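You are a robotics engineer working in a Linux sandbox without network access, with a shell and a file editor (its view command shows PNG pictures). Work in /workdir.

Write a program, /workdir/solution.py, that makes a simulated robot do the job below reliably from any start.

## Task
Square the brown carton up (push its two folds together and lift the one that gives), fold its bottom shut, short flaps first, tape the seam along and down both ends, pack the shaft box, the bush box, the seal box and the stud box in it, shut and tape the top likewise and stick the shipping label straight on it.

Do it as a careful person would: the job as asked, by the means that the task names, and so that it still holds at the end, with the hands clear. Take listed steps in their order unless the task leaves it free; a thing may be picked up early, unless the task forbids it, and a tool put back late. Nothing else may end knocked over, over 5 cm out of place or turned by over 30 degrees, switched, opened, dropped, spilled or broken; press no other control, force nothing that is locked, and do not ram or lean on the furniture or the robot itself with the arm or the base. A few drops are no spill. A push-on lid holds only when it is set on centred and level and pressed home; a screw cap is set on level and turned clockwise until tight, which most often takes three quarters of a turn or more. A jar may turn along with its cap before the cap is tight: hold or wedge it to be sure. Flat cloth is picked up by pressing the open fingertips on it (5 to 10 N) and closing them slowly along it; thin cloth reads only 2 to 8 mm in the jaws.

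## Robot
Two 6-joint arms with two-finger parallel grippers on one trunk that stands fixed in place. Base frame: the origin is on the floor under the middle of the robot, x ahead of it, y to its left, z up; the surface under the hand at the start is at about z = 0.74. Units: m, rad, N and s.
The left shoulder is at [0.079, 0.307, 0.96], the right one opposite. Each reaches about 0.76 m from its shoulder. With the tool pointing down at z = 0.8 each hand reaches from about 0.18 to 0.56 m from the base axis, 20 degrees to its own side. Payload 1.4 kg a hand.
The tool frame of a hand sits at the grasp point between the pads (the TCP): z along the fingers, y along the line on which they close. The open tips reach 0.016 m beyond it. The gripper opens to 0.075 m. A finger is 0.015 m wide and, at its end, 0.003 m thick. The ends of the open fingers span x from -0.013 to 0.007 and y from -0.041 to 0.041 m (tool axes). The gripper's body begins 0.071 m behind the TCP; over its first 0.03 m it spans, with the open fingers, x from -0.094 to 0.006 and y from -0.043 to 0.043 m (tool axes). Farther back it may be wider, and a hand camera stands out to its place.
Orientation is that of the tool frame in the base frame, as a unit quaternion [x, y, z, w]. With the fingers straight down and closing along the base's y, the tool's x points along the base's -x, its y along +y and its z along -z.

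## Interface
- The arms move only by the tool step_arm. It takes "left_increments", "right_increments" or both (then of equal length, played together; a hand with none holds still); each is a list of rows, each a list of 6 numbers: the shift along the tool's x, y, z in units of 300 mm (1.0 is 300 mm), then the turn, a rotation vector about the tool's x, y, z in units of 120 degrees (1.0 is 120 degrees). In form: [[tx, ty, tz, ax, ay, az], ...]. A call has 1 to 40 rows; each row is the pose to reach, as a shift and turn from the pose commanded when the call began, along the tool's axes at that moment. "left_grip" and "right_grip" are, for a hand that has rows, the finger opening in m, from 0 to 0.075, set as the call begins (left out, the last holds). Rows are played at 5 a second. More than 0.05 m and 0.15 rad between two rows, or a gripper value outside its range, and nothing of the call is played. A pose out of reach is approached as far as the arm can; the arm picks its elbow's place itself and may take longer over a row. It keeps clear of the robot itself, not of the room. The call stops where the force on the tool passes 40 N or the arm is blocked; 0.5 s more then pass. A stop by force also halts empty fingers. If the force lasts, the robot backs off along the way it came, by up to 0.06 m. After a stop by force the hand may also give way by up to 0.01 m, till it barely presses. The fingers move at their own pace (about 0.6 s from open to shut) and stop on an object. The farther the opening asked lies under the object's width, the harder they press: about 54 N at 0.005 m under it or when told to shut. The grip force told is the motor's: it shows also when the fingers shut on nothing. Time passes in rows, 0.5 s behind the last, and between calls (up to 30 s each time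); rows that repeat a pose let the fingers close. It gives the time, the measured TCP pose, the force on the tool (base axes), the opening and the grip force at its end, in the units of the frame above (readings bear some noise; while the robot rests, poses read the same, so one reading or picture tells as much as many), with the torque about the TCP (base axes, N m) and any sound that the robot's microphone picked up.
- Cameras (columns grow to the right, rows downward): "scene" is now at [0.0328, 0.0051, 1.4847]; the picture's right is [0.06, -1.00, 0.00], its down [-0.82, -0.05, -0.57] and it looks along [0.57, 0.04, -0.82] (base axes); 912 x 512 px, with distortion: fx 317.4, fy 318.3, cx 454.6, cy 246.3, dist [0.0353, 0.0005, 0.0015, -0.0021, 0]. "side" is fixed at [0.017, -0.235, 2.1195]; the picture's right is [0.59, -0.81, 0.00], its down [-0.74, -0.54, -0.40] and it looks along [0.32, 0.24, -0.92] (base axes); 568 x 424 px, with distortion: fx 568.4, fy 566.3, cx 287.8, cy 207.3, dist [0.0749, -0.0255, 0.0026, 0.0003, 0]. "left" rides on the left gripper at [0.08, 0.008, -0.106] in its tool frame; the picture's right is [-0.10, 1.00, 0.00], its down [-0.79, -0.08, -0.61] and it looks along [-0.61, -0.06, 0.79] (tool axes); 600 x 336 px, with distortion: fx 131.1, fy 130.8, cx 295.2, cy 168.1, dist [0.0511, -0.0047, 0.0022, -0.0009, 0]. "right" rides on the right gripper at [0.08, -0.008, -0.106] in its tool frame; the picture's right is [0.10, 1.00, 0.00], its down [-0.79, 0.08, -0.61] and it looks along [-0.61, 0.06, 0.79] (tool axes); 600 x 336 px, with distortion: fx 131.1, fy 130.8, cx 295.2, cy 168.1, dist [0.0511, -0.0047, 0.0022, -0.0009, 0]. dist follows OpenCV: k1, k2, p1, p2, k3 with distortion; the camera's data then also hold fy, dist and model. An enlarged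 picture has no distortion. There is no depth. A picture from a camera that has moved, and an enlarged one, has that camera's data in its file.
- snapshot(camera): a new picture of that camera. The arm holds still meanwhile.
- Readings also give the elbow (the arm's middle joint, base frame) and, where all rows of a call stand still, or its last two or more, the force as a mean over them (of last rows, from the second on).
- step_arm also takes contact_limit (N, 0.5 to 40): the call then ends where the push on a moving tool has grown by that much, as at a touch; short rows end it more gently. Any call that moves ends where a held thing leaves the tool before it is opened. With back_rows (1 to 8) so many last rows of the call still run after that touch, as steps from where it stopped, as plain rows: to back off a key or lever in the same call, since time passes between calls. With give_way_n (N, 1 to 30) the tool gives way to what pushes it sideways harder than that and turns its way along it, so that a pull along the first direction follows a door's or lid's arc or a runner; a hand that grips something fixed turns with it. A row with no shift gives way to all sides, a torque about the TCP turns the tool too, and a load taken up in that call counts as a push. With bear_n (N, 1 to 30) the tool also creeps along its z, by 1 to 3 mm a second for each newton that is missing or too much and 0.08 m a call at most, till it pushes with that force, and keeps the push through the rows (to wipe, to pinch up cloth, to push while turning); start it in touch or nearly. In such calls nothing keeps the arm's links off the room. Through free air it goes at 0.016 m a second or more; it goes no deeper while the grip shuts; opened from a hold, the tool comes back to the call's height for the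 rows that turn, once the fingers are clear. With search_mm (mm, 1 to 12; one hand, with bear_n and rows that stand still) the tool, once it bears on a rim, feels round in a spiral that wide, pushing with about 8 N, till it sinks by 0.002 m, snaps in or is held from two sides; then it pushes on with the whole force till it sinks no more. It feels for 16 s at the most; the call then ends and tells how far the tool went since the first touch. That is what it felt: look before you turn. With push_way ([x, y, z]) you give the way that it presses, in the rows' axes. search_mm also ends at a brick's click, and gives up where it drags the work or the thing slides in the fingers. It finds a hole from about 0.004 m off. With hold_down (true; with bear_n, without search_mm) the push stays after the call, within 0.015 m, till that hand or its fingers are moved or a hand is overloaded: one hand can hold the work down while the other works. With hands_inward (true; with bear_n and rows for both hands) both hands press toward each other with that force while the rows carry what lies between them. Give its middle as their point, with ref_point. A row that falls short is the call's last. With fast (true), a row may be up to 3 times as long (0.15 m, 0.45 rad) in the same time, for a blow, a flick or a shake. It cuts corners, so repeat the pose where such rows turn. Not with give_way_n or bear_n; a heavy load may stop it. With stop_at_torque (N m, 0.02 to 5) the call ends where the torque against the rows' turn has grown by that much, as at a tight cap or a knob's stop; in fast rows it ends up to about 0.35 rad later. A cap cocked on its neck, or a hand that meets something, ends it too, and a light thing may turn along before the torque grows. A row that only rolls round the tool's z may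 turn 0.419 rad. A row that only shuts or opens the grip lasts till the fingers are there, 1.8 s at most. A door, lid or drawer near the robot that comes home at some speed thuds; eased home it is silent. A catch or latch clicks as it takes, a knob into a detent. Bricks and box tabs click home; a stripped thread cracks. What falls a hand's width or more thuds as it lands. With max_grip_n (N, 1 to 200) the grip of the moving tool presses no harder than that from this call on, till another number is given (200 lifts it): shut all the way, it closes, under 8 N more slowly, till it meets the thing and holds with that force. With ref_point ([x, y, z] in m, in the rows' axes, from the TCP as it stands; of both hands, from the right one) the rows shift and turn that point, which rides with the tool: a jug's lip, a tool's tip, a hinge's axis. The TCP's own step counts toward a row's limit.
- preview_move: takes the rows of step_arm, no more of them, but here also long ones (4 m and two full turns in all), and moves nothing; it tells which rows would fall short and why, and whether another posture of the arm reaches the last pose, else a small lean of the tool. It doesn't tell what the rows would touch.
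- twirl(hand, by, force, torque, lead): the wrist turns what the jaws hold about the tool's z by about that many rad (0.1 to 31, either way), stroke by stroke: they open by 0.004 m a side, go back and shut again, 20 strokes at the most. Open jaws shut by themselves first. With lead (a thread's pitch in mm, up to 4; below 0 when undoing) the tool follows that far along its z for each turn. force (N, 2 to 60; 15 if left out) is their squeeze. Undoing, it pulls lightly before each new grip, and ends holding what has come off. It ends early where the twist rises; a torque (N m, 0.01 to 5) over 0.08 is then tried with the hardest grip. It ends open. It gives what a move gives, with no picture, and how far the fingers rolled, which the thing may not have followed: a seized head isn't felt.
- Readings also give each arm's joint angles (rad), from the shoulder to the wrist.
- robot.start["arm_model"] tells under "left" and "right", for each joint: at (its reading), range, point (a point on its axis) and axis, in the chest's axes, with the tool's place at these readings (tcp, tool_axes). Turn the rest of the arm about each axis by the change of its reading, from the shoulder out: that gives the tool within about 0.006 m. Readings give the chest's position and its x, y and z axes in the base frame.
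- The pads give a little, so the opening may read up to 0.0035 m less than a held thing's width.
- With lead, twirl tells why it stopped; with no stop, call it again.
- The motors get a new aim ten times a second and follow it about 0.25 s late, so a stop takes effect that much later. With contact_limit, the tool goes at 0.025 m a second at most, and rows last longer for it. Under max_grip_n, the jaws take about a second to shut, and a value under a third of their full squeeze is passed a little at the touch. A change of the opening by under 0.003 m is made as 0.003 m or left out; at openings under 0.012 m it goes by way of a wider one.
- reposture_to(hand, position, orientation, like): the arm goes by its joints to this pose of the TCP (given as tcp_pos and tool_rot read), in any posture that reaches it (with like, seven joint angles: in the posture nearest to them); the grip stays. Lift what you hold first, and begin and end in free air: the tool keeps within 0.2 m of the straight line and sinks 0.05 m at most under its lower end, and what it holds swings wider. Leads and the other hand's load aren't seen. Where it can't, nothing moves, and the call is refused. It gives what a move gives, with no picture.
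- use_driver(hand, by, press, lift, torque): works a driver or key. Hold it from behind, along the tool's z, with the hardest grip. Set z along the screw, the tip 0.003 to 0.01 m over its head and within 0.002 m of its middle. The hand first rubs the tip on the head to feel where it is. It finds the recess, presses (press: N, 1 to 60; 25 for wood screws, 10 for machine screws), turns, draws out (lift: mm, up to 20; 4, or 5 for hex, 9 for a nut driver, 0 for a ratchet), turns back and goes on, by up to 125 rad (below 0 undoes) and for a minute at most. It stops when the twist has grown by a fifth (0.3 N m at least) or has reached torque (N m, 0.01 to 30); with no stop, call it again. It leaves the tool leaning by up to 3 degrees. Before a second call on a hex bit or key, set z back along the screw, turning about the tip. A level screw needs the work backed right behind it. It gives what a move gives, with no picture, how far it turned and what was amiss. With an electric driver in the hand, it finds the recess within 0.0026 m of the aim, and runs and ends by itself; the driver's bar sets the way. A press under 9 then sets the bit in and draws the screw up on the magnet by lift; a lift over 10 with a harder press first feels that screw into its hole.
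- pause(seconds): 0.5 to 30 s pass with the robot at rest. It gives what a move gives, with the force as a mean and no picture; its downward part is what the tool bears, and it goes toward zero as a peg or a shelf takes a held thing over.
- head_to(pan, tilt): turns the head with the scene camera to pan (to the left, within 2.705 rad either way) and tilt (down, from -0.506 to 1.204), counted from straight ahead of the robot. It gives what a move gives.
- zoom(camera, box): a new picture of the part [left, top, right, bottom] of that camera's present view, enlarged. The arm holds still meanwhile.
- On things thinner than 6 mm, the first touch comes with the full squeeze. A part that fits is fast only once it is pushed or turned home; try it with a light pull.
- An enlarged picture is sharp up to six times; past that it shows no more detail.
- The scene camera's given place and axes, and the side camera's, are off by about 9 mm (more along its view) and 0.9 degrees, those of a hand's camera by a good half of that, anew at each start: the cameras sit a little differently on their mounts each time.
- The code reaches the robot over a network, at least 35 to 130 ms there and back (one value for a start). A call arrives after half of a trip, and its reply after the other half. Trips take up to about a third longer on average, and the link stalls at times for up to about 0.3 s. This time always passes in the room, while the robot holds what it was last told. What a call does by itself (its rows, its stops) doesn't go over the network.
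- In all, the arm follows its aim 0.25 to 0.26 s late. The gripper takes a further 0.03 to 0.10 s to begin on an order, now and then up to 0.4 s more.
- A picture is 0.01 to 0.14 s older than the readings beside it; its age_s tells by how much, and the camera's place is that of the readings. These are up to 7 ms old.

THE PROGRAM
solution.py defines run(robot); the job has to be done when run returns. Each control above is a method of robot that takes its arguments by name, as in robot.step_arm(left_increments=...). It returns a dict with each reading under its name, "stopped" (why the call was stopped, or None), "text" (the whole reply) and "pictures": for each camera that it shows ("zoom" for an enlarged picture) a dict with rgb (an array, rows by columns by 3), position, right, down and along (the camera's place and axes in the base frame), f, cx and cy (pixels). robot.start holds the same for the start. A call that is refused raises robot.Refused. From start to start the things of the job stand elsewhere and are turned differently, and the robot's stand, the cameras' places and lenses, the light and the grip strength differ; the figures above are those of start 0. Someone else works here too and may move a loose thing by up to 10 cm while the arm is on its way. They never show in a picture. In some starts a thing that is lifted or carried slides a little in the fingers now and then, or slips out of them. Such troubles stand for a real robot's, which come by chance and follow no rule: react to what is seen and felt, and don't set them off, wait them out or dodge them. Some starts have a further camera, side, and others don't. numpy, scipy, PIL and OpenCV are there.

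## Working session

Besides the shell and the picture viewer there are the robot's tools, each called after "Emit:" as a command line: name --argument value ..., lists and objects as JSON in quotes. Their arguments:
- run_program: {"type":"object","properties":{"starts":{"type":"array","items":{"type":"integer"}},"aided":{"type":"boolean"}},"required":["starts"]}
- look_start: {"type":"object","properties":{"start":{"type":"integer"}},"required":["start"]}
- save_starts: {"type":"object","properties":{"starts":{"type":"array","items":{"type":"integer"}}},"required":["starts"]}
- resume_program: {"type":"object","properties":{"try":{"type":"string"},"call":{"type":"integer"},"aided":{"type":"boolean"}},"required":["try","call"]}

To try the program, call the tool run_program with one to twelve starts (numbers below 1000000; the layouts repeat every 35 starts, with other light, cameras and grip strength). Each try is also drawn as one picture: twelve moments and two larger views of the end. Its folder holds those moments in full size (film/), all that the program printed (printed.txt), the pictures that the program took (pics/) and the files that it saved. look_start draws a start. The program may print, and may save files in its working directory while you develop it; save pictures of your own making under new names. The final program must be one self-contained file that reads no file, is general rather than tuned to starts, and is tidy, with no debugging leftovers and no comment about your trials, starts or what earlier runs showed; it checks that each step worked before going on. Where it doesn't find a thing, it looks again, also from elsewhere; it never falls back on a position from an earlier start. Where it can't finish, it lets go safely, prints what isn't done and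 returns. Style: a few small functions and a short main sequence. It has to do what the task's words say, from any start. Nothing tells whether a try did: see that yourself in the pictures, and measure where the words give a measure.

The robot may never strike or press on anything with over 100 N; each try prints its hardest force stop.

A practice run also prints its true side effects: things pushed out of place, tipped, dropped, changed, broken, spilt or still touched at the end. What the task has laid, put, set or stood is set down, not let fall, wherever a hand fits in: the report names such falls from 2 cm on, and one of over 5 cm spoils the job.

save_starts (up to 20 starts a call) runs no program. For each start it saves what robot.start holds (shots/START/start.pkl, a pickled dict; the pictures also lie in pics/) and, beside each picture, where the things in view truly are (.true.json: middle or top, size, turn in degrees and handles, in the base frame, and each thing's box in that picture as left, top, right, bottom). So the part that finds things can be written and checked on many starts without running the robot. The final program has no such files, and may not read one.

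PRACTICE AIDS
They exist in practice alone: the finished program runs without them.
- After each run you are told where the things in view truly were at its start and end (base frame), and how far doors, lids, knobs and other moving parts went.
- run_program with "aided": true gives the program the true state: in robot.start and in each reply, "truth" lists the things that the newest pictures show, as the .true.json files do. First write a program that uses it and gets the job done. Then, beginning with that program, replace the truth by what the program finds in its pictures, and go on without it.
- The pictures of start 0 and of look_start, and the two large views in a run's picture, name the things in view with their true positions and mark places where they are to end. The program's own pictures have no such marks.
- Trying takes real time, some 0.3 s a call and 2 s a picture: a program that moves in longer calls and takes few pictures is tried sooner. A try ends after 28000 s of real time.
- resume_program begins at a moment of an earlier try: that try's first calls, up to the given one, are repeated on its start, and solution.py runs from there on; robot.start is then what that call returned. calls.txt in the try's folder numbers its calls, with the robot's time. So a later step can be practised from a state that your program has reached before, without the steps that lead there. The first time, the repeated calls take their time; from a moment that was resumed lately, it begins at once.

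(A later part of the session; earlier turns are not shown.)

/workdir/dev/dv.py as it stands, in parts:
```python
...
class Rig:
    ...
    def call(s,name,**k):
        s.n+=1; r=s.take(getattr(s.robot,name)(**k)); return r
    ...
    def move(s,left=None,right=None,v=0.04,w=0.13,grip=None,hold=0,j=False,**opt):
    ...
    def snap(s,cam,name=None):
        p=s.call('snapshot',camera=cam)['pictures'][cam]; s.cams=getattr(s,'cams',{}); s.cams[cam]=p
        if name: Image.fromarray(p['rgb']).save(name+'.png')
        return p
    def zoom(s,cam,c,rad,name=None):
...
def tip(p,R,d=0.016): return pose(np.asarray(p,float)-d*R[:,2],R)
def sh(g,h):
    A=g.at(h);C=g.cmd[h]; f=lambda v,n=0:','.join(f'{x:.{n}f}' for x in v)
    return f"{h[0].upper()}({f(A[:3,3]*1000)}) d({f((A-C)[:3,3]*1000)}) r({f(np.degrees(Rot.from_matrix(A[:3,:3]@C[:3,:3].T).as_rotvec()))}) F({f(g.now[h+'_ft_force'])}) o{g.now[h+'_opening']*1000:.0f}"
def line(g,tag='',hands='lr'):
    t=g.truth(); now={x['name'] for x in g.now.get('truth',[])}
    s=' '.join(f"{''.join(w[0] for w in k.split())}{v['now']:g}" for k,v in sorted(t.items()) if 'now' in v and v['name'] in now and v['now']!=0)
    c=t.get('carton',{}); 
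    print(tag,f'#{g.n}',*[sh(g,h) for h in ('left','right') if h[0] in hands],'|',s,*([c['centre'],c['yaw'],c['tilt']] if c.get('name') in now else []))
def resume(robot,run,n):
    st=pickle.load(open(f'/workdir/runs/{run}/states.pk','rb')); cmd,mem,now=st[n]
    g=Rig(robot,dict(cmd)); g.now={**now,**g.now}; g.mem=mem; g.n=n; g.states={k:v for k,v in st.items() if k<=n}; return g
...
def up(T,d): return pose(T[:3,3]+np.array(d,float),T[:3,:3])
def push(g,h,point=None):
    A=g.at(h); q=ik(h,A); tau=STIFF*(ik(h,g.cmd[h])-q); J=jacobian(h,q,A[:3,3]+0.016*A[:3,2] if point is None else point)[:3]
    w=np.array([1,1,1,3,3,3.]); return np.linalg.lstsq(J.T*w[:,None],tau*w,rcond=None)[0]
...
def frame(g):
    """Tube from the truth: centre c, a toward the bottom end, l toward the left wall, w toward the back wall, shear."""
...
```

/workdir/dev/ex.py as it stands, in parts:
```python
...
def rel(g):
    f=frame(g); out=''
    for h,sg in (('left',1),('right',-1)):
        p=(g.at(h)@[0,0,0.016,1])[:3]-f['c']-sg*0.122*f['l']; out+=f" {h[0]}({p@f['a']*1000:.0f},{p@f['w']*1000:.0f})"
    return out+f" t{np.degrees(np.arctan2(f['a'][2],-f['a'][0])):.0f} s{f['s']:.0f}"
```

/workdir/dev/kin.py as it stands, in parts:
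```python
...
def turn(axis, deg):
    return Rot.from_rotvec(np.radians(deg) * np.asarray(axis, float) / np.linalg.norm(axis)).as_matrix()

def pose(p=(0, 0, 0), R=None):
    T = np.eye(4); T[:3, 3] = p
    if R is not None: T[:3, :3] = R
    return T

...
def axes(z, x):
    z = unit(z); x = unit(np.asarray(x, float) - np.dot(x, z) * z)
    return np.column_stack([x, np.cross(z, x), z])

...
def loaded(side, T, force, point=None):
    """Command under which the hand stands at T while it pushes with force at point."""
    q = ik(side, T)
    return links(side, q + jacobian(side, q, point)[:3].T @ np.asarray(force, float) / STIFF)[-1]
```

```bash
cd /workdir && cat dev/dv.py && cat dev/ex.py && cat dev/kin.py && cat solution.py
```

```text
import numpy as np, pickle, json, os
from PIL import Image
from kin import *
np.set_printoptions(precision=4,suppress=True,linewidth=200)
DOWN=axes(-Z,-X)
def between(A,B,s):
    dv=Rot.from_matrix(A[:3,:3].T@B[:3,:3]).as_rotvec()
    return pose(A[:3,3]+s*(B[:3,3]-A[:3,3]),A[:3,:3]@Rot.from_rotvec(s*dv).as_matrix())
def gap(A,B):
    return np.linalg.norm(A[:3,3]-B[:3,3]), Rot.from_matrix(A[:3,:3].T@B[:3,:3]).magnitude()
class Rig:
    def __init__(s,robot,cmd=None):
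        s.robot=robot; s.now={}; s.take(robot.start); s.cmd=cmd or {h:s.at(h) for h in ('left','right')}; s.n=0; s.log=[]
    def take(s,r):
        s.now.update(r); s.last=r; return r
    def at(s,h): return pose(s.now[h+'_tcp_pos'],Rot.from_quat(s.now[h+'_tool_rot']).as_matrix())
    def call(s,name,**k):
        s.n+=1; r=s.take(getattr(s.robot,name)(**k)); return r
    def play(s,paths,grip=None,**opt):
        n=max(len(p) for p in paths.values())
        for h,p in paths.items():
            m=[margin(h,T) for T in p]; i=int(np.argmin(m))
            if m[i]<0: print('  MARGIN',h,i,len(p),round(m[i],2),p[i][:3,3],ik(h,p[i]))
        for i in range(0,n,40):
            k=dict(opt)
            for h,p in paths.items():
                p=(list(p)+[p[-1]]*n)[i:min(n,i+40)]; inv=np.linalg.inv(s.cmd[h]); rows=[]
                for T in p:
                    D=inv@T; rows.append([float(v) for v in np.r_[D[:3,3]/0.3,Rot.from_matrix(D[:3,:3]).as_rotvec()/np.radians(120)]])
                k[h+'_increments']=rows
                if grip and h in grip and i==0: k[h+'_grip']=grip[h]
            r=s.call('step_arm',**k)
            short=[v for a,v in r.items() if 'out of reach' in a]
            for h,p in paths.items(): s.cmd[h]=p[min(len(p),i+40)-1]
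            if not (r['stopped'] or short): s.log.append(({h:s.cmd[h] for h in s.cmd},{a:b for a,b in r.items() if a not in('text','pictures')})); pickle.dump(s.log,open('log.pk','wb'))
            if r['stopped'] or short:
                print('  STOP',s.n,(r['stopped'] or '')[:90],[x[:90] for x in short])
                if short and not getattr(s,'lax',0): s.end(); raise SystemExit
                for h in paths: s.cmd[h]=s.at(h)
                return r
        return r
    def move(s,left=None,right=None,v=0.04,w=0.13,grip=None,hold=0,j=False,**opt):
        goals={h:(g if isinstance(g,list) else [g]) for h,g in (('left',left),('right',right)) if g is not None}
        paths={h:[] for h in goals}; cur={h:s.cmd[h] for h in goals}
        for k in range(max(len(g) for g in goals.values())):
            nxt={h:g[min(k,len(g)-1)] for h,g in goals.items()}
            n=max(1,int(np.ceil(max(max(gap(cur[h],nxt[h])[0]/v,gap(cur[h],nxt[h])[1]/w) for h in goals))))
            if j:
                n=int(n*1.4)+1
                for h in goals:
                    a,b=ik(h,cur[h]),ik(h,nxt[h]); paths[h]+=[links(h,a+(b-a)*(i+1)/n)[-1] for i in range(n)]
            else:
                for h in goals: paths[h]+=[between(cur[h],nxt[h],(i+1)/n) for i in range(n)]
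            cur=nxt
        for h in goals: paths[h]+=[paths[h][-1]]*hold
        return s.play(paths,grip,**opt)
    def grip(s,h,o,**opt): return s.play({h:[s.cmd[h]]*3},{h:o},**opt)
    def jump(s,h,T,**k):
        r=s.call('reposture_to',hand=h,position=[float(v) for v in T[:3,3]],orientation=[float(v) for v in Rot.from_matrix(T[:3,:3]).as_quat()],**k); s.cmd[h]=T; return r
    def settle(s,h,T,n=2):
        for _ in range(n):
            A=s.at(h); C=s.cmd[h]
            s.move(**{h:pose(C[:3,3]+T[:3,3]-A[:3,3],T[:3,:3]@A[:3,:3].T@C[:3,:3])})
    def show(s,h,tag=''):
        A=s.at(h);C=s.cmd[h]
        print(f"{tag} #{s.n} {h[0]} at {A[:3,3].round(3)} d_mm {((A-C)[:3,3]*1000).round(1)} d_deg {np.degrees(Rot.from_matrix(A[:3,:3]@C[:3,:3].T).as_rotvec()).round(1)} F {s.now[h+'_ft_force']} M {s.now[h+'_ft_torque']} o {s.now[h+'_opening']} g {s.now[h+'_gripper_force']}")
    def snap(s,cam,name=None):
        p=s.call('snapshot',camera=cam)['pictures'][cam]; s.cams=getattr(s,'cams',{}); s.cams[cam]=p
        if name: Image.fromarray(p['rgb']).save(name+'.png')
        return p
    def zoom(s,cam,c,rad,name=None):
        p=getattr(s,'cams',{}).get(cam)
        if p is None or cam in ('left','right'): p=s.snap(cam)
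        d=np.asarray(c)-p['position']; z=d@p['along']; u=p['cx']+p['f']*(d@p['right'])/z; v=p['cy']+p['f']*(d@p['down'])/z; r=p['f']*rad/z
        H,W=p['rgb'].shape[:2]; a=W/H
        box=[int(max(0,u-r*a)),int(max(0,v-r)),int(min(W,u+r*a)),int(min(H,v+r))]
        q=s.call('zoom',camera=cam,box=box)['pictures']['zoom']
        if name:
            Image.fromarray(q['rgb']).save(name+'.png'); pickle.dump({**{k:v for k,v in q.items() if k!='rgb'},'L':s.at('left'),'R':s.at('right'),'truth':s.now.get('truth')},open(name+'.pkl','wb'))
        return q
    def truth(s):
        s.tr=getattr(s,'tr',{})
        s.tr.update({t['name'].replace('brown carton ','').replace('brown ',''):t for t in s.now.get('truth',[])}); return s.tr
def state(g,tag=''):
    t=g.truth(); now={x['name'] for x in g.now.get('truth',[])}
    s=' '.join(f"{''.join(w[0] for w in k.split())}={v['now']:.0f}" for k,v in sorted(t.items()) if 'now' in v and v['name'] in now)
    c=t.get('carton',{}); print('   ',tag,s,'| root',c.get('centre'),c.get('yaw'),c.get('tilt'), '' if c.get('name') in now else '(old)')
def save(g,name): pickle.dump((g.cmd,getattr(g,'mem',{})),open(name+'.pk','wb')); print('SAVE',name,g.n)
def load(robot,path):
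    cmd,mem=pickle.load(open('/workdir/runs/'+path+'.pk','rb')); g=Rig(robot,cmd); g.mem=mem; return g
def tip(p,R,d=0.016): return pose(np.asarray(p,float)-d*R[:,2],R)
def sh(g,h):
    A=g.at(h);C=g.cmd[h]; f=lambda v,n=0:','.join(f'{x:.{n}f}' for x in v)
    return f"{h[0].upper()}({f(A[:3,3]*1000)}) d({f((A-C)[:3,3]*1000)}) r({f(np.degrees(Rot.from_matrix(A[:3,:3]@C[:3,:3].T).as_rotvec()))}) F({f(g.now[h+'_ft_force'])}) o{g.now[h+'_opening']*1000:.0f}"
def line(g,tag='',hands='lr'):
    t=g.truth(); now={x['name'] for x in g.now.get('truth',[])}
    s=' '.join(f"{''.join(w[0] for w in k.split())}{v['now']:g}" for k,v in sorted(t.items()) if 'now' in v and v['name'] in now and v['now']!=0)
    c=t.get('carton',{}); 
    print(tag,f'#{g.n}',*[sh(g,h) for h in ('left','right') if h[0] in hands],'|',s,*([c['centre'],c['yaw'],c['tilt']] if c.get('name') in now else []))
def resume(robot,run,n):
    st=pickle.load(open(f'/workdir/runs/{run}/states.pk','rb')); cmd,mem,now=st[n]
    g=Rig(robot,dict(cmd)); g.now={**now,**g.now}; g.mem=mem; g.n=n; g.states={k:v for k,v in st.items() if k<=n}; return g
_call=Rig.call
def _keep(s):
    s.states=getattr(s,'states',{}); s.states[s.n]=(dict(s.cmd),pickle.loads(pickle.dumps(getattr(s,'mem',{}))),{a:b for a,b in s.now.items() if a not in('text','pictures','truth')}); pickle.dump(s.states,open('states.pk','wb'))
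def _c(s,name,**k):
    _keep(s); return _call(s,name,**k)
Rig.call=_c; Rig.end=_keep

def up(T,d): return pose(T[:3,3]+np.array(d,float),T[:3,:3])
def push(g,h,point=None):
    A=g.at(h); q=ik(h,A); tau=STIFF*(ik(h,g.cmd[h])-q); J=jacobian(h,q,A[:3,3]+0.016*A[:3,2] if point is None else point)[:3]
    w=np.array([1,1,1,3,3,3.]); return np.linalg.lstsq(J.T*w[:,None],tau*w,rcond=None)[0]
def hand_points(o):
    P=[]
    for s in (1,-1):
        f=np.array([[0.007,0,0.016],[-0.008,0,0.016],[0.007,0.003,0.016],[-0.008,0.003,0.016],[0.004,0,-0.068],[-0.088,0,-0.068],[0.004,0.02,-0.068],[-0.088,0.02,-0.068]])
        f[:,1]=s*(f[:,1]+o/2); P+=list(f)
    for bx in (((-0.094,0.006),(-0.043,0.043),(-0.071,-0.095)),((-0.074,-0.014),(-0.03,0.03),(-0.095,-0.2)),((0.075,0.105),(-0.022,0.022),(-0.105,-0.137))):
        P+=[[a,b,c] for a in bx[0] for b in bx[1] for c in bx[2]]
    return np.array(P)
def lowest(T,o): return (hand_points(o)@T[2,:3]).min()+T[2,3]
def frame(g):
    """Tube from the truth: centre c, a toward the bottom end, l toward the left wall, w toward the back wall, shear."""
    t={x['name'].replace('brown carton ',''):x for x in g.now.get('truth',[])}; est=[]
    for k in ('left wall','right wall','back wall'):
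        if k not in t: continue
        x=t[k]; c=np.array(x['centre']); a=unit(x['axis']); d=c-x['pivot']; d=unit(d-(d@a)*a)
        if k=='back wall': s=180-x['now']; l=d; w=turn(a,s-180)@l; c=c-0.087*w
        else: s=x['now']; w=d if k=='right wall' else -d; l=turn(a,180-s)@w; c=c+0.122*l*(1 if k=='right wall' else -1)
        est.append(np.r_[c,a,l,w,s])
    if not est: return None
    e=np.mean(est,0); return dict(c=e[:3],a=unit(e[3:6]),l=unit(e[6:9]),w=unit(e[9:12]),s=e[12])
from dv import *
def square(g,c,hold=30):
    g.move(left=tip(c+[0,0.135,0.12],DOWN),right=tip(c+[0,-0.305,0.12],DOWN),grip={'left':0,'right':0}); g.snap('scene')
    RL=turn(X,-45)@DOWN; RR=turn(X,45)@DOWN
    for zr in (0.004,0.001,0.007,-0.002,0.01):
        c=np.array(g.truth()['left wall']['centre']); c[2]=0.74; c[1]-=0.035
        L=c+[0,0.137,0]; Rr=c+[0,-0.307,zr]
        g.move(left=[tip(L+0.03*Z,RL),tip(L,RL)],right=[tip(Rr+0.03*Z,RR),tip(Rr,RR)],v=0.01)
        L=L-0.016*Y; Rr=Rr+0.016*Y
        g.move(left=tip(L,RL),right=tip(Rr,RR),v=0.005); f=22; out=[]
        for z in (0,0.01,0.025):
            g.move(left=loaded('left',tip(L,RL),-f*Y-2*Z,L),right=loaded('right',tip(Rr+z*Z,RR),f*Y+f*z/0.41*-Z+(z>0)*Z,Rr+z*Z),v=0.01,w=0.05,hold=3)
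            out.append((frame(g)['s'].round(1),))
            if out[-1][0]>6: break
        print('square',zr,out)
        if out[-1][0]>6: break
        g.move(left=[tip(L,RL),tip(L+0.015*Y,RL),tip(L+0.015*Y+0.03*Z,RL)],right=[tip(Rr,RR),tip(Rr-0.015*Y,RR),tip(Rr-0.015*Y+0.03*Z,RR)],v=0.01,w=0.05)
    else: raise SystemExit
    f=frame(g); c=f['c']-0.087*f['w']; c[2]=0.74; hinge=c-0.12*Y+0.004*Z; L=c+0.12*Y
    at=lambda a,r: hinge+r*np.array([0,-np.cos(np.radians(a)),np.sin(np.radians(a))])
    ls,rs=[],[]
    for a,f in ((16,14),(22,10),(30,7),(45,4),(60,3),(75,2),(90,2)):
        p=at(a,0.166); ls.append(loaded('left',tip(L,RL),-f*Y-3*Z,L)); rs.append(loaded('right',tip(p,RR),f*Y+1*Z,p))
    g.move(left=ls,right=rs,v=0.008,w=0.04); RL=turn(X,-62)@DOWN; ls,rs=[],[]
    for a in (95,105,115,125,133):
        p=at(a,0.17); ls.append(loaded('left',tip(L,RL),-4*Y-2*Z,L)); rs.append(loaded('right',tip(p,RR),unit(L-p)*4,p))
    g.move(left=ls,right=rs,v=0.006,w=0.06); g.call('pause',seconds=hold); a=g.truth()['left wall']['now']
    g.move(right=g.cmd['right']@pose([0,0,-0.1]),v=0.02)
    g.move(left=[up(g.at('left'),[0,0.015,0.01]),pose([c[0],c[1]+0.175,0.86],turn(Y,-15)@RL)],right=[up(g.cmd['right'],[0,0,0.03]),up(g.cmd['right'],[0,-0.16,0.03])],v=0.02); g.snap('scene')
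    print('over',a,'rest',g.truth()['left wall']['now'],'#',g.n)
def rel(g):
    f=frame(g); out=''
    for h,sg in (('left',1),('right',-1)):
        p=(g.at(h)@[0,0,0.016,1])[:3]-f['c']-sg*0.122*f['l']; out+=f" {h[0]}({p@f['a']*1000:.0f},{p@f['w']*1000:.0f})"
    return out+f" t{np.degrees(np.arctan2(f['a'][2],-f['a'][0])):.0f} s{f['s']:.0f}"
import numpy as np
from scipy.spatial.transform import Rotation as Rot

X, Y, Z = np.eye(3)
LOW = np.array([-2.583, -1.536, 0.035, -1.536, -1.536, -2.059])
HIGH = np.array([3.019, 2.059, 3.054, 1.536, 1.536, 2.059])
UPPER, FORE, FORE_BEND, WRIST, HAND = 0.264, 0.2522, 0.2402, 0.0739, np.array([0.044, 0, 0.1664])

def turn(axis, deg):
    return Rot.from_rotvec(np.radians(deg) * np.asarray(axis, float) / np.linalg.norm(axis)).as_matrix()

def pose(p=(0, 0, 0), R=None):
    T = np.eye(4); T[:3, 3] = p
    if R is not None: T[:3, :3] = R
    return T

def unit(v):
    v = np.asarray(v, float); return v / np.linalg.norm(v)

def axes(z, x):
    z = unit(z); x = unit(np.asarray(x, float) - np.dot(x, z) * z)
    return np.column_stack([x, np.cross(z, x), z])

def ik(side, T):
    """yaw (ccw), shoulder, elbow, wrist pitch, wrist yaw, roll; None if too far."""
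    R = T[:3, :3]
    p = T[:3, 3] - R @ HAND - [0.06, 0.3 if side == 'left' else -0.3, 0.96]
    yaw = np.arctan2(p[1], p[0])
    L = turn(Z, -np.degrees(yaw)) @ R
    z = L[:, 2]
    swing = np.arcsin(np.clip(z[1], -1, 1))
    pitch = np.arctan2(z[0], z[2])
    if pitch < -0.5: pitch += 2 * np.pi
    r, h = np.hypot(p[0], p[1]) - 0.02 - WRIST * np.sin(pitch), p[2] - WRIST * np.cos(pitch)
    c = (r * r + h * h - UPPER ** 2 - FORE ** 2) / (2 * UPPER * FORE)
    if abs(c) > 1: return None
    bend = np.arccos(c)
    sh = np.arctan2(r, h) - np.arctan2(FORE * np.sin(bend), UPPER + FORE * c)
    el = bend + FORE_BEND
    x0 = np.array([np.cos(pitch), 0, -np.sin(pitch)])
    roll = np.arctan2(np.cross(x0, L[:, 0]) @ z, x0 @ L[:, 0])
    return np.array([yaw, sh, el, pitch - sh - el, swing, roll])

def margin(side, T):
    q = ik(side, T)
    if q is None: return -1.0
    return min((q - LOW)[1:].min(), (HIGH - q)[1:].min(), q[2] - FORE_BEND - 0.2, 1.9 - abs(q[0]))

def links(side, q):
    yaw, sh, el, wp, sw, roll = q
    Rz = turn(Z, np.degrees(yaw)); o = np.array([0.06, 0.3 if side == 'left' else -0.3, 0.96])
    d = lambda a: Rz @ np.array([np.sin(a), 0, np.cos(a)])
    s = o + 0.02 * Rz[:, 0]; e = s + UPPER * d(sh); w = e + FORE * d(sh + el - FORE_BEND); p5 = w + WRIST * d(sh + el + wp)
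    R = Rz @ turn(Y, np.degrees(sh + el + wp)) @ turn(X, -np.degrees(sw)) @ turn(Z, np.degrees(roll))
    return s, e, w, p5, pose(p5 + R @ HAND, R)

STIFF = np.array([80., 80, 80, 10, 10, 10])
def jacobian(side, q, point=None):
    T = links(side, q)[-1]; J = np.zeros((6, 6)); point = T[:3, 3] if point is None else point
    for i in range(6):
        D = links(side, q + 1e-5 * np.eye(6)[i])[-1] @ np.linalg.inv(T)
        J[:3, i] = (D[:3, :3] @ point + D[:3, 3] - point) / 1e-5
        J[3:, i] = Rot.from_matrix(D[:3, :3]).as_rotvec() / 1e-5
    return J

def loaded(side, T, force, point=None):
    """Command under which the hand stands at T while it pushes with force at point."""
    q = ik(side, T)
    return links(side, q + jacobian(side, q, point)[:3].T @ np.asarray(force, float) / STIFF)[-1]
import sys; sys.path.insert(0,'/workdir/dev')
from ex import *
def both(c,p,s=65,out=0,F=0,half=0.12):
    R=turn(Y,p)@axes([0,-np.sin(np.radians(s)),-np.cos(np.radians(s))],Z)
    R2=turn(Y,p)@axes([0,np.sin(np.radians(s)),-np.cos(np.radians(s))],Z)
    P=np.array(c)+(half+out)*Y; Q=np.array(c)-(half+out)*Y
    return dict(left=loaded('left',tip(P-0.005*R[:,0],R),-F*Y,P),right=loaded('right',tip(Q-0.005*R2[:,0],R2),F*Y,Q))
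def run(robot):
    g=resume(robot,'022_start31',60); g.lax=1; F=10; g.snap('scene')
    c=frame(g)['c']; c[2]=0.829; p0=-50
    g.move(left=up(g.cmd['left'],[0,0.05,0.01]),right=up(g.cmd['right'],[0,-0.09,0.01]))
    b=both(c,p0,out=0.04)
    g.move(left=[up(both(c,-40,s=55,out=0.05)['left'],[0,0,0.05]),b['left']],right=[up(both(c,-40,s=55,out=0.05)['right'],[0,0,0.08]),b['right']],grip={'right':0.075},j=True)
    g.move(**both(c,p0),v=0.015); g.move(**both(c,p0,F=F),v=0.01); g.snap('scene'); print('sq',rel(g)); g.zoom('scene',c,0.25,'a')
    c2=np.array([0.40,0.03,0.915])
    g.move(**both(c2,p0,F=F),v=0.015); print('over',rel(g))
    for p in range(p0+10,31,10):
        seq=[both(c2,q,F=F) for q in np.arange(p-7.5,p+1,2.5)]
        g.move(left=[b['left'] for b in seq],right=[b['right'] for b in seq]); print(p,rel(g))
    g.zoom('scene',c2,0.25,'b')
    g.end()
```

View /workdir/start0/pics/000_scene.png

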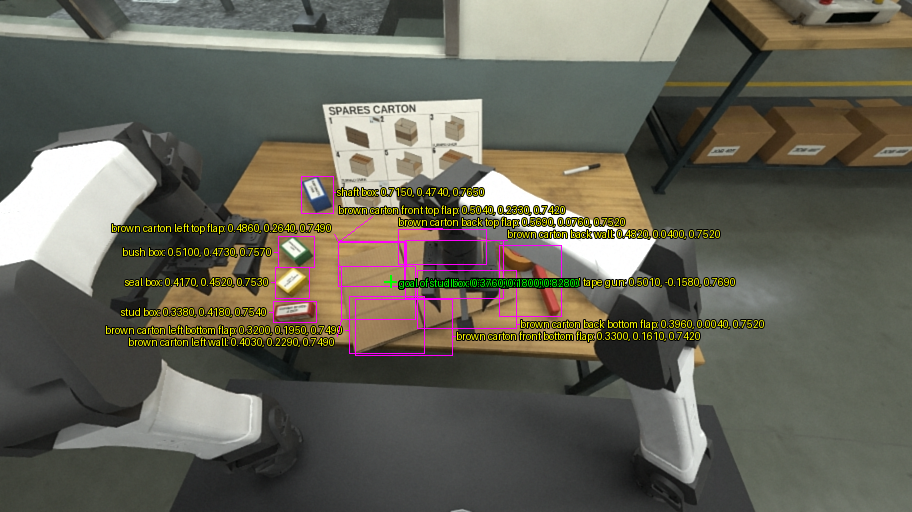

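```bash
cd /workdir && cat >> dev/dv.py <<'EOF'
def carry(g,P,motions,**opt):
    """Both hands ride the world motions (4x4) about the point P."""
    k={}
    for h in ('left','right'):
        C=g.cmd[h]; inv=np.linalg.inv(C); p=inv@np.r_[P,1]; rows=[]
        for M in motions:
            D=inv@M@C; rows.append([float(v) for v in np.r_[(D@p-p)[:3]/0.3,Rot.from_matrix(D[:3,:3]).as_rotvec()/np.radians(120)]])
        k[h+'_increments']=rows
    r=g.call('step_arm',ref_point=[float(v) for v in p[:3]],**k,**opt)
    for h in ('left','right'): g.cmd[h]=motions[-1]@g.cmd[h]
    print('   ',r['stopped'],r['text'][-300:].replace('\n',' | '))
    return r
def about(P,R,d=(0,0,0)): return pose(np.asarray(P)+d-R@P,R)
EOF
cat > solution.py <<'EOF'
import sys; sys.path.insert(0,'/workdir/dev')
from ex import *
def both(c,p,s=65,out=0,F=0,half=0.12):
    R=turn(Y,p)@axes([0,-np.sin(np.radians(s)),-np.cos(np.radians(s))],Z)
    R2=turn(Y,p)@axes([0,np.sin(np.radians(s)),-np.cos(np.radians(s))],Z)
    P=np.array(c)+(half+out)*Y; Q=np.array(c)-(half+out)*Y
    return dict(left=loaded('left',tip(P-0.005*R[:,0],R),-F*Y,P),right=loaded('right',tip(Q-0.005*R2[:,0],R2),F*Y,Q))
def run(robot):
    g=resume(robot,'022_start31',60); g.lax=1; F=20; g.snap('scene')
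    c=frame(g)['c']; c[2]=0.829; p0=-50
    g.move(left=up(g.cmd['left'],[0,0.05,0.01]),right=up(g.cmd['right'],[0,-0.09,0.01]))
    b=both(c,p0,out=0.04)
    g.move(left=[up(both(c,-40,s=55,out=0.05)['left'],[0,0,0.05]),b['left']],right=[up(both(c,-40,s=55,out=0.05)['right'],[0,0,0.08]),b['right']],grip={'right':0.075},j=True)
    g.move(**both(c,p0),v=0.015); g.move(**both(c,p0,F=F),v=0.01); g.snap('scene'); print('sq',rel(g))
    c2=np.array([0.40,0.03,0.915])
    g.move(**both(c2,p0,F=F),v=0.015); print('over',rel(g))
    for p in np.arange(p0+2,-20,2):
        g.move(**both(c2,p,F=F)); line(g,f'{p} '+rel(g)); print('     ',g.now['left_joint angles'],g.now['right_joint angles'],push(g,'left').round(1),push(g,'right').round(1))
    g.zoom('scene',c2,0.25,'b')
    g.end()
EOF
```

```text
(no output)
```

Emit:
resume_program --try "022_start31" --call 60 --aided true

```text
start 31: the program ran to its end; ended at 205 s after 22 calls; force stops 0; side effects: spares carton back is still touched; spares carton left is still touched; spares carton right bottom is still touched; picture: runs/032_start31/film.png
truly, at the start (base frame, m): brown carton middle [0.357, 0.168, 0.742], turned -90.0 degrees; shaft box middle [0.648, 0.315, 0.765], turned 13.0 degrees; brown carton inside top [0.313, 0.167, 0.828], turned -90.0 degrees; bush box middle [0.5, 0.406, 0.757], turned 10.0 degrees; seal box middle [0.57, 0.203, 0.753], turned 54.0 degrees; stud box middle [0.367, 0.39, 0.754], turned -4.0 degrees; shipping label middle [0.3, -0.462, 0.815], turned -118.0 degrees; brown carton back bottom flap middle [0.265, -0.003, 0.752], turned to 0.0 degrees (shut 90.0, open 0.0); brown carton back wall middle [0.359, -0.002, 0.752], turned to 178.0 degrees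 (shut 90.0, open 0.0); brown carton left bottom flap middle [0.267, 0.202, 0.749], turned to 0.0 degrees (shut 90.0, open 0.0); brown carton left wall middle [0.357, 0.203, 0.749], turned to 2.0 degrees (shut 90.0, open 0.0); brown carton back top flap middle [0.452, -0.001, 0.752], turned to 0.0 degrees (shut 90.0, open 0.0); brown carton front bottom flap middle [0.264, 0.167, 0.742], turned to 0.0 degrees (shut 90.0, open 0.0); brown carton left top flap middle [0.447, 0.204, 0.749], turned to 0.0 degrees (shut 90.0, open 0.0); brown carton front top flap middle [0.451, 0.168, 0.742], turned to 0.0 degrees (shut 90.0, open 0.0); red tape gun middle [0.48, -0.273, 0.769], turned 5.0 degrees
truly, at the end (base frame, m): brown carton middle [0.392, 0.028, 0.824], turned -79.0 degrees; shaft box middle [0.648, 0.315, 0.765], turned 13.0 degrees; brown carton inside top [0.34, 0.079, 0.889], turned -79.0 degrees; bush box middle [0.5, 0.406, 0.757], turned 10.0 degrees; seal box middle [0.57, 0.203, 0.753], turned 54.0 degrees; stud box middle [0.366, 0.389, 0.754], turned -4.0 degrees; shipping label middle [0.3, -0.462, 0.815], turned -118.0 degrees; brown carton right wall middle [0.41, -0.052, 0.992], turned to 51.3 degrees (shut 90.0, open 0.0); brown carton right bottom flap middle [0.321, -0.067, 0.994], turned to -0.0 degrees (shut 90.0, open 0.0); brown carton left wall middle [0.376, 0.124, 0.829], turned to 51.3 degrees (shut 90.0, open 0.0); brown carton back wall middle [0.394, 0.044, 0.996], turned to 128.7 degrees (shut 90.0, open 0.0); brown carton left top flap middle [0.465, 0.139, 0.826], turned to 0.3 degrees (shut 90.0, open 0.0); brown carton right top flap middle [0.499, -0.038, 0.989], turned to 0.0 degrees (shut 90.0, open 0.0); brown carton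 left bottom flap middle [0.287, 0.11, 0.832], turned to 0.0 degrees (shut 90.0, open 0.0); brown carton back top flap middle [0.487, 0.059, 0.993], turned to 0.3 degrees (shut 90.0, open 0.0); brown carton back bottom flap middle [0.302, 0.028, 0.999], turned to 0.2 degrees (shut 90.0, open 0.0)
truly, parts that move: brown carton back bottom flap turns from 90 (shut) to 0 (open) degrees: 0 at the start, 0 to 0.2 on the way, 0.2 at the end; brown carton back wall turns from 90 (shut) to 0 (open) degrees: 178 at the start, 88.1 to 178 on the way, 128.7 at the end; brown carton left bottom flap turns from 90 (shut) to 0 (open) degrees: 0 at the start, 0 to 0 on the way, 0 at the end; brown carton left wall turns from 90 (shut) to 0 (open) degrees: 2 at the start, 2 to 91.9 on the way, 51.3 at the end; brown carton back top flap turns from 90 (shut) to 0 (open) degrees: 0 at the start, 0 to 0.3 on the way, 0.3 at the end; brown carton front bottom flap turns from 90 (shut) to 0 (open) degrees: 0 at the start, 0 to 1.1 on the way, 1.1 at the end; brown carton left top flap turns from 90 (shut) to 0 (open) degrees: 0 at the start, 0 to 0.3 on the way, 0.3 at the end; brown carton front top flap turns from 90 (shut) to 0 (open) degrees: 0 at the start, 0 to 0.8 on the way, 0.7 at the end
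,923) d(0,-2,-4) r(-1,0,-1) F(-1,-3,1) o75 | bbf0.2 btf0.3 bw128.4 fbf1.1 ltf0.3 lw51.6 rw51.6
      [-0.031, 0.428, 0.0, 2.251, 0.101, 0.323, 1.314] [0.155, 0.414, 0.0, 2.36, -0.391, 0.433, 1.703] [ 0.6 -1.5  0.2] [0.1 1.2 0.8]
-34  l(7,85) r(33,-61) t3 s52 #75 L(378,138,924) d(-0,1,-1) r(0,-0,0) F(-0,-0,-1) o75 R(376,-79,923) d(-0,-2,-5) r(-1,0,-1) F(0,-1,-2) o75 | bbf0.2 btf0.3 bw128.4 fbf1.1 ltf0.3 lw51.6 rw51.6
      [-0.031, 0.426, 0.0, 2.246, 0.122, 0.325, 1.326] [0.155, 0.412, 0.0, 2.349, -0.351, 0.433, 1.709] [ 0.5 -1.4  0.1] [0.2 1.2 0.9]
-32  l(-5,92) r(31,-64) t0 s51 #76 L(379,138,925) d(1,2,0) r(0,-0,0) F(-3,-1,1) o75 R(377,-80,924) d(1,-2,-4) r(-1,-0,-1) F(-5,-1,0) o75 | bbf0.2 btf0.3 bw128.9 fbf1.1 ltf0.3 lw51.1 rw51.1
      [-0.031, 0.435, 0.0, 2.213, 0.201, 0.328, 1.309] [0.154, 0.412, 0.0, 2.33, -0.295, 0.429, 1.705] [ 0.3 -1.4 -0.1] [0.1 1.7 0.7]
-30  l(-1,91) r(31,-65) t2 s51 #77 L(379,138,926) d(-0,1,1) r(-0,-0,0) F(-2,-0,0) o75 R(378,-79,925) d(1,-2,-3) r(-1,-0,-1) F(3,0,-3) o75 | bbf0.2 btf0.3 bw128.8 fbf1.1 ltf0.3 lw51.2 rw51.2
      [-0.03, 0.436, 0.0, 2.208, 0.23, 0.328, 1.325] [0.154, 0.41, 0.0, 2.316, -0.25, 0.429, 1.707] [ 0.5 -1.5 -0.3] [0.  1.4 0.6]
-28  l(-1,93) r(31,-66) t2 s51 #78 L(380,138,928) d(-0,1,2) r(-0,-0,0) F(-2,1,2) o75 R(377,-79,924) d(0,-2,-4) r(-1,-0,-1) F(-1,-0,-0) o75 | bbf0.2 btf0.3 bw128.7 fbf1.1 ltf0.3 lw51.3 rw51.3
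      [-0.03, 0.442, 0.0, 2.182, 0.298, 0.332, 1.312] [0.155, 0.41, 0.0, 2.3, -0.201, 0.428, 1.709] [ 0.6 -1.7 -0.6] [0.1 1.1 0.7]
-26  l(-2,94) r(30,-67) t2 s51 #79 L(380,138,928) d(0,2,2) r(-0,-1,0) F(-2,1,1) o75 R(378,-78,925) d(-0,-1,-3) r(-1,-0,-1) F(-1,-0,-2) o75 | bbf0.2 btf0.3 bw128.7 fbf1.1 ltf0.3 lw51.3 rw51.3
      [-0.03, 0.445, 0.0, 2.169, 0.326, 0.335, 1.316] [0.157, 0.41, 0.0, 2.292, -0.168, 0.426, 1.719] [ 0.4 -1.6 -0.6] [0.1 0.8 0.6]
-24  l(-3,92) r(30,-69) t2 s51 #80 L(381,139,927) d(1,2,2) r(-0,-0,0) F(-4,-2,0) o75 R(378,-78,925) d(-0,-1,-3) r(-1,-0,-1) F(-2,0,-1) o75 | bbf0.2 btf0.3 bw128.6 fbf1.1 ltf0.3 lw51.4 rw51.4
      [-0.03, 0.461, 0.0, 2.143, 0.391, 0.337, 1.309] [0.157, 0.41, 0.0, 2.278, -0.127, 0.426, 1.723] [ 0.4 -1.7 -0.5] [-0.   0.4  0.6]
-22  l(-3,93) r(29,-71) t2 s51 #81 L(381,138,927) d(0,1,1) r(-0,-0,0) F(-2,-1,1) o75 R(379,-78,927) d(1,-1,-2) r(-1,-1,-0) F(-4,1,-1) o75 | bbf0.2 btf0.3 bw128.7 fbf1.1 ltf0.3 lw51.3 rw51.3
      [-0.028, 0.471, 0.0, 2.124, 0.438, 0.339, 1.306] [0.155, 0.417, 0.0, 2.253, -0.073, 0.417, 1.719] [ 0.4 -1.3 -0.4] [-0.   0.9  0.3]
```

```bash
cd /workdir && head -14 runs/032_start31/printed.txt | cut -c1-260
```

```text
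sq  l(-5,-2) r(0,1) t0 s88
over  l(-5,-1) r(-0,3) t1 s86
-48  l(-5,32) r(31,-77) t2 s50 #68 L(377,141,916) d(2,4,-7) r(1,-0,1) F(-2,-1,-1) o75 R(383,-85,920) d(9,-8,-5) r(-1,0,-3) F(1,-2,1) o75 | bbf0.2 bw130.2 ftf0.7 ltf0.3 lw49.8 rw49.8
      [-0.04, 0.426, 0.0, 2.356, -0.232, 0.318, 1.335] [0.138, 0.435, 0.0, 2.423, -0.658, 0.468, 1.682] [ 0.5 -3.1  1.5] [-1.   5.   0.7]
-46  l(6,65) r(36,-62) t-14 s47 #69 L(377,139,919) d(1,2,-4) r(1,0,1) F(3,2,-4) o75 R(374,-80,920) d(0,-3,-6) r(-1,1,-1) F(-1,1,-3) o75 | bbf0.2 bw132.6 fbf1.1 ftf0.7 ltf0.3 lw47.4 rw47.4
      [-0.033, 0.424, 0.0, 2.334, -0.171, 0.311, 1.34] [0.155, 0.431, 0.0, 2.417, -0.602, 0.445, 1.677] [ 0.  -1.2  0.9] [0.3 2.1 1.2]
-44  l(9,86) r(30,-58) t1 s52 #70 L(375,139,919) d(-1,2,-4) r(0,0,1) F(-2,1,0) o75 R(375,-80,922) d(1,-3,-4) r(-1,1,-1) F(-3,1,-1) o75 | bbf0.2 btf0.3 bw128 fbf1.1 ltf0.3 lw52 rw52
      [-0.033, 0.424, 0.0, 2.325, -0.117, 0.312, 1.332] [0.154, 0.426, 0.0, 2.403, -0.562, 0.436, 1.682] [ 1. -2.  1.] [0.2 2.1 0.7]
-42  l(8,87) r(32,-57) t2 s52 #71 L(378,140,921) d(1,3,-3) r(1,0,0) F(1,-2,-3) o75 R(376,-79,924) d(2,-2,-3) r(-1,0,-1) F(-1,0,-1) o75 | bbf0.2 btf0.3 bw128 fbf1.1 ltf0.3 lw52 rw52
      [-0.035, 0.422, 0.0, 2.299, -0.049, 0.314, 1.318] [0.155, 0.421, 0.0, 2.386, -0.508, 0.436, 1.686] [ 0.6 -2.3  0.5] [-0.1  1.3  0.5]
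-40  l(8,86) r(31,-58) t2 s52 #72 L(377,139,922) d(0,2,-2) r(0,0,0) F(-1,-1,-0) o75 R(376,-79,924) d(1,-2,-3) r(-0,-0,-1) F(-1,1,-2) o75 | bbf0.2 btf0.3 bw128 fbf1.1 ltf0.3 lw52 rw52
      [-0.033, 0.422, 0.0, 2.286, -0.003, 0.318, 1.319] [0.155, 0.417, 0.0, 2.382, -0.487, 0.436, 1.693] [ 0.7 -2.1  0.4] [-0.1  1.3  0.5]
-38  l(8,86) r(31,-59) t3 s52 #73 L(378,138,923) d(0,1,-1) r(0,-0,0) F(1,2,1) o75 R(378,-79,925) d(3,-2,-2) r(-0,-0,-1) F(0,-1,-2) o75 | bbf0.2 btf0.3 bw128.3 fbf1.1 ltf0.3 lw51.7 rw51.7
      [-0.031, 0.422, 0.0, 2.272, 0.035, 0.319, 1.33] [0.155, 0.417, 0.0, 2.365, -0.443, 0.431, 1.703] [ 0.1 -1.2  0.2] [-0.5  0.8  0.3]
```

```bash
cd /workdir && cat > solution.py <<'EOF'
import sys; sys.path.insert(0,'/workdir/dev')
from ex import *
def both(c,p,s=65,out=0,F=0,half=0.12):
    R=turn(Y,p)@axes([0,-np.sin(np.radians(s)),-np.cos(np.radians(s))],Z)
    R2=turn(Y,p)@axes([0,np.sin(np.radians(s)),-np.cos(np.radians(s))],Z)
    P=np.array(c)+(half+out)*Y; Q=np.array(c)-(half+out)*Y
    return dict(left=loaded('left',tip(P-0.005*R[:,0],R),-F*Y,P),right=loaded('right',tip(Q-0.005*R2[:,0],R2),F*Y,Q))
def run(robot):
    g=resume(robot,'022_start31',60); g.lax=1; F=4; g.snap('scene')
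    c=frame(g)['c']; c[2]=0.829; p0=-50
    g.move(left=up(g.cmd['left'],[0,0.05,0.01]),right=up(g.cmd['right'],[0,-0.09,0.01]))
    b=both(c,p0,out=0.04)
    g.move(left=[up(both(c,-40,s=55,out=0.05)['left'],[0,0,0.05]),b['left']],right=[up(both(c,-40,s=55,out=0.05)['right'],[0,0,0.08]),b['right']],grip={'right':0.075},j=True)
    g.move(**both(c,p0),v=0.015); g.move(**both(c,p0,F=F),v=0.01); g.snap('scene'); print('sq',rel(g))
    c2=np.array([0.40,0.03,0.915])
    g.move(**both(c2,p0,F=F),v=0.015); print('over',rel(g))
    for p in np.arange(p0+2,-10,2):
        g.move(**both(c2,p,F=F)); print(p,rel(g),sh(g,'left'),sh(g,'right'),push(g,'left').round(1),push(g,'right').round(1),g.now['time'],file=open('o.txt','a'))
    g.zoom('scene',c2,0.25,'b')
    g.end()
EOF
```

```text
(no output)
```

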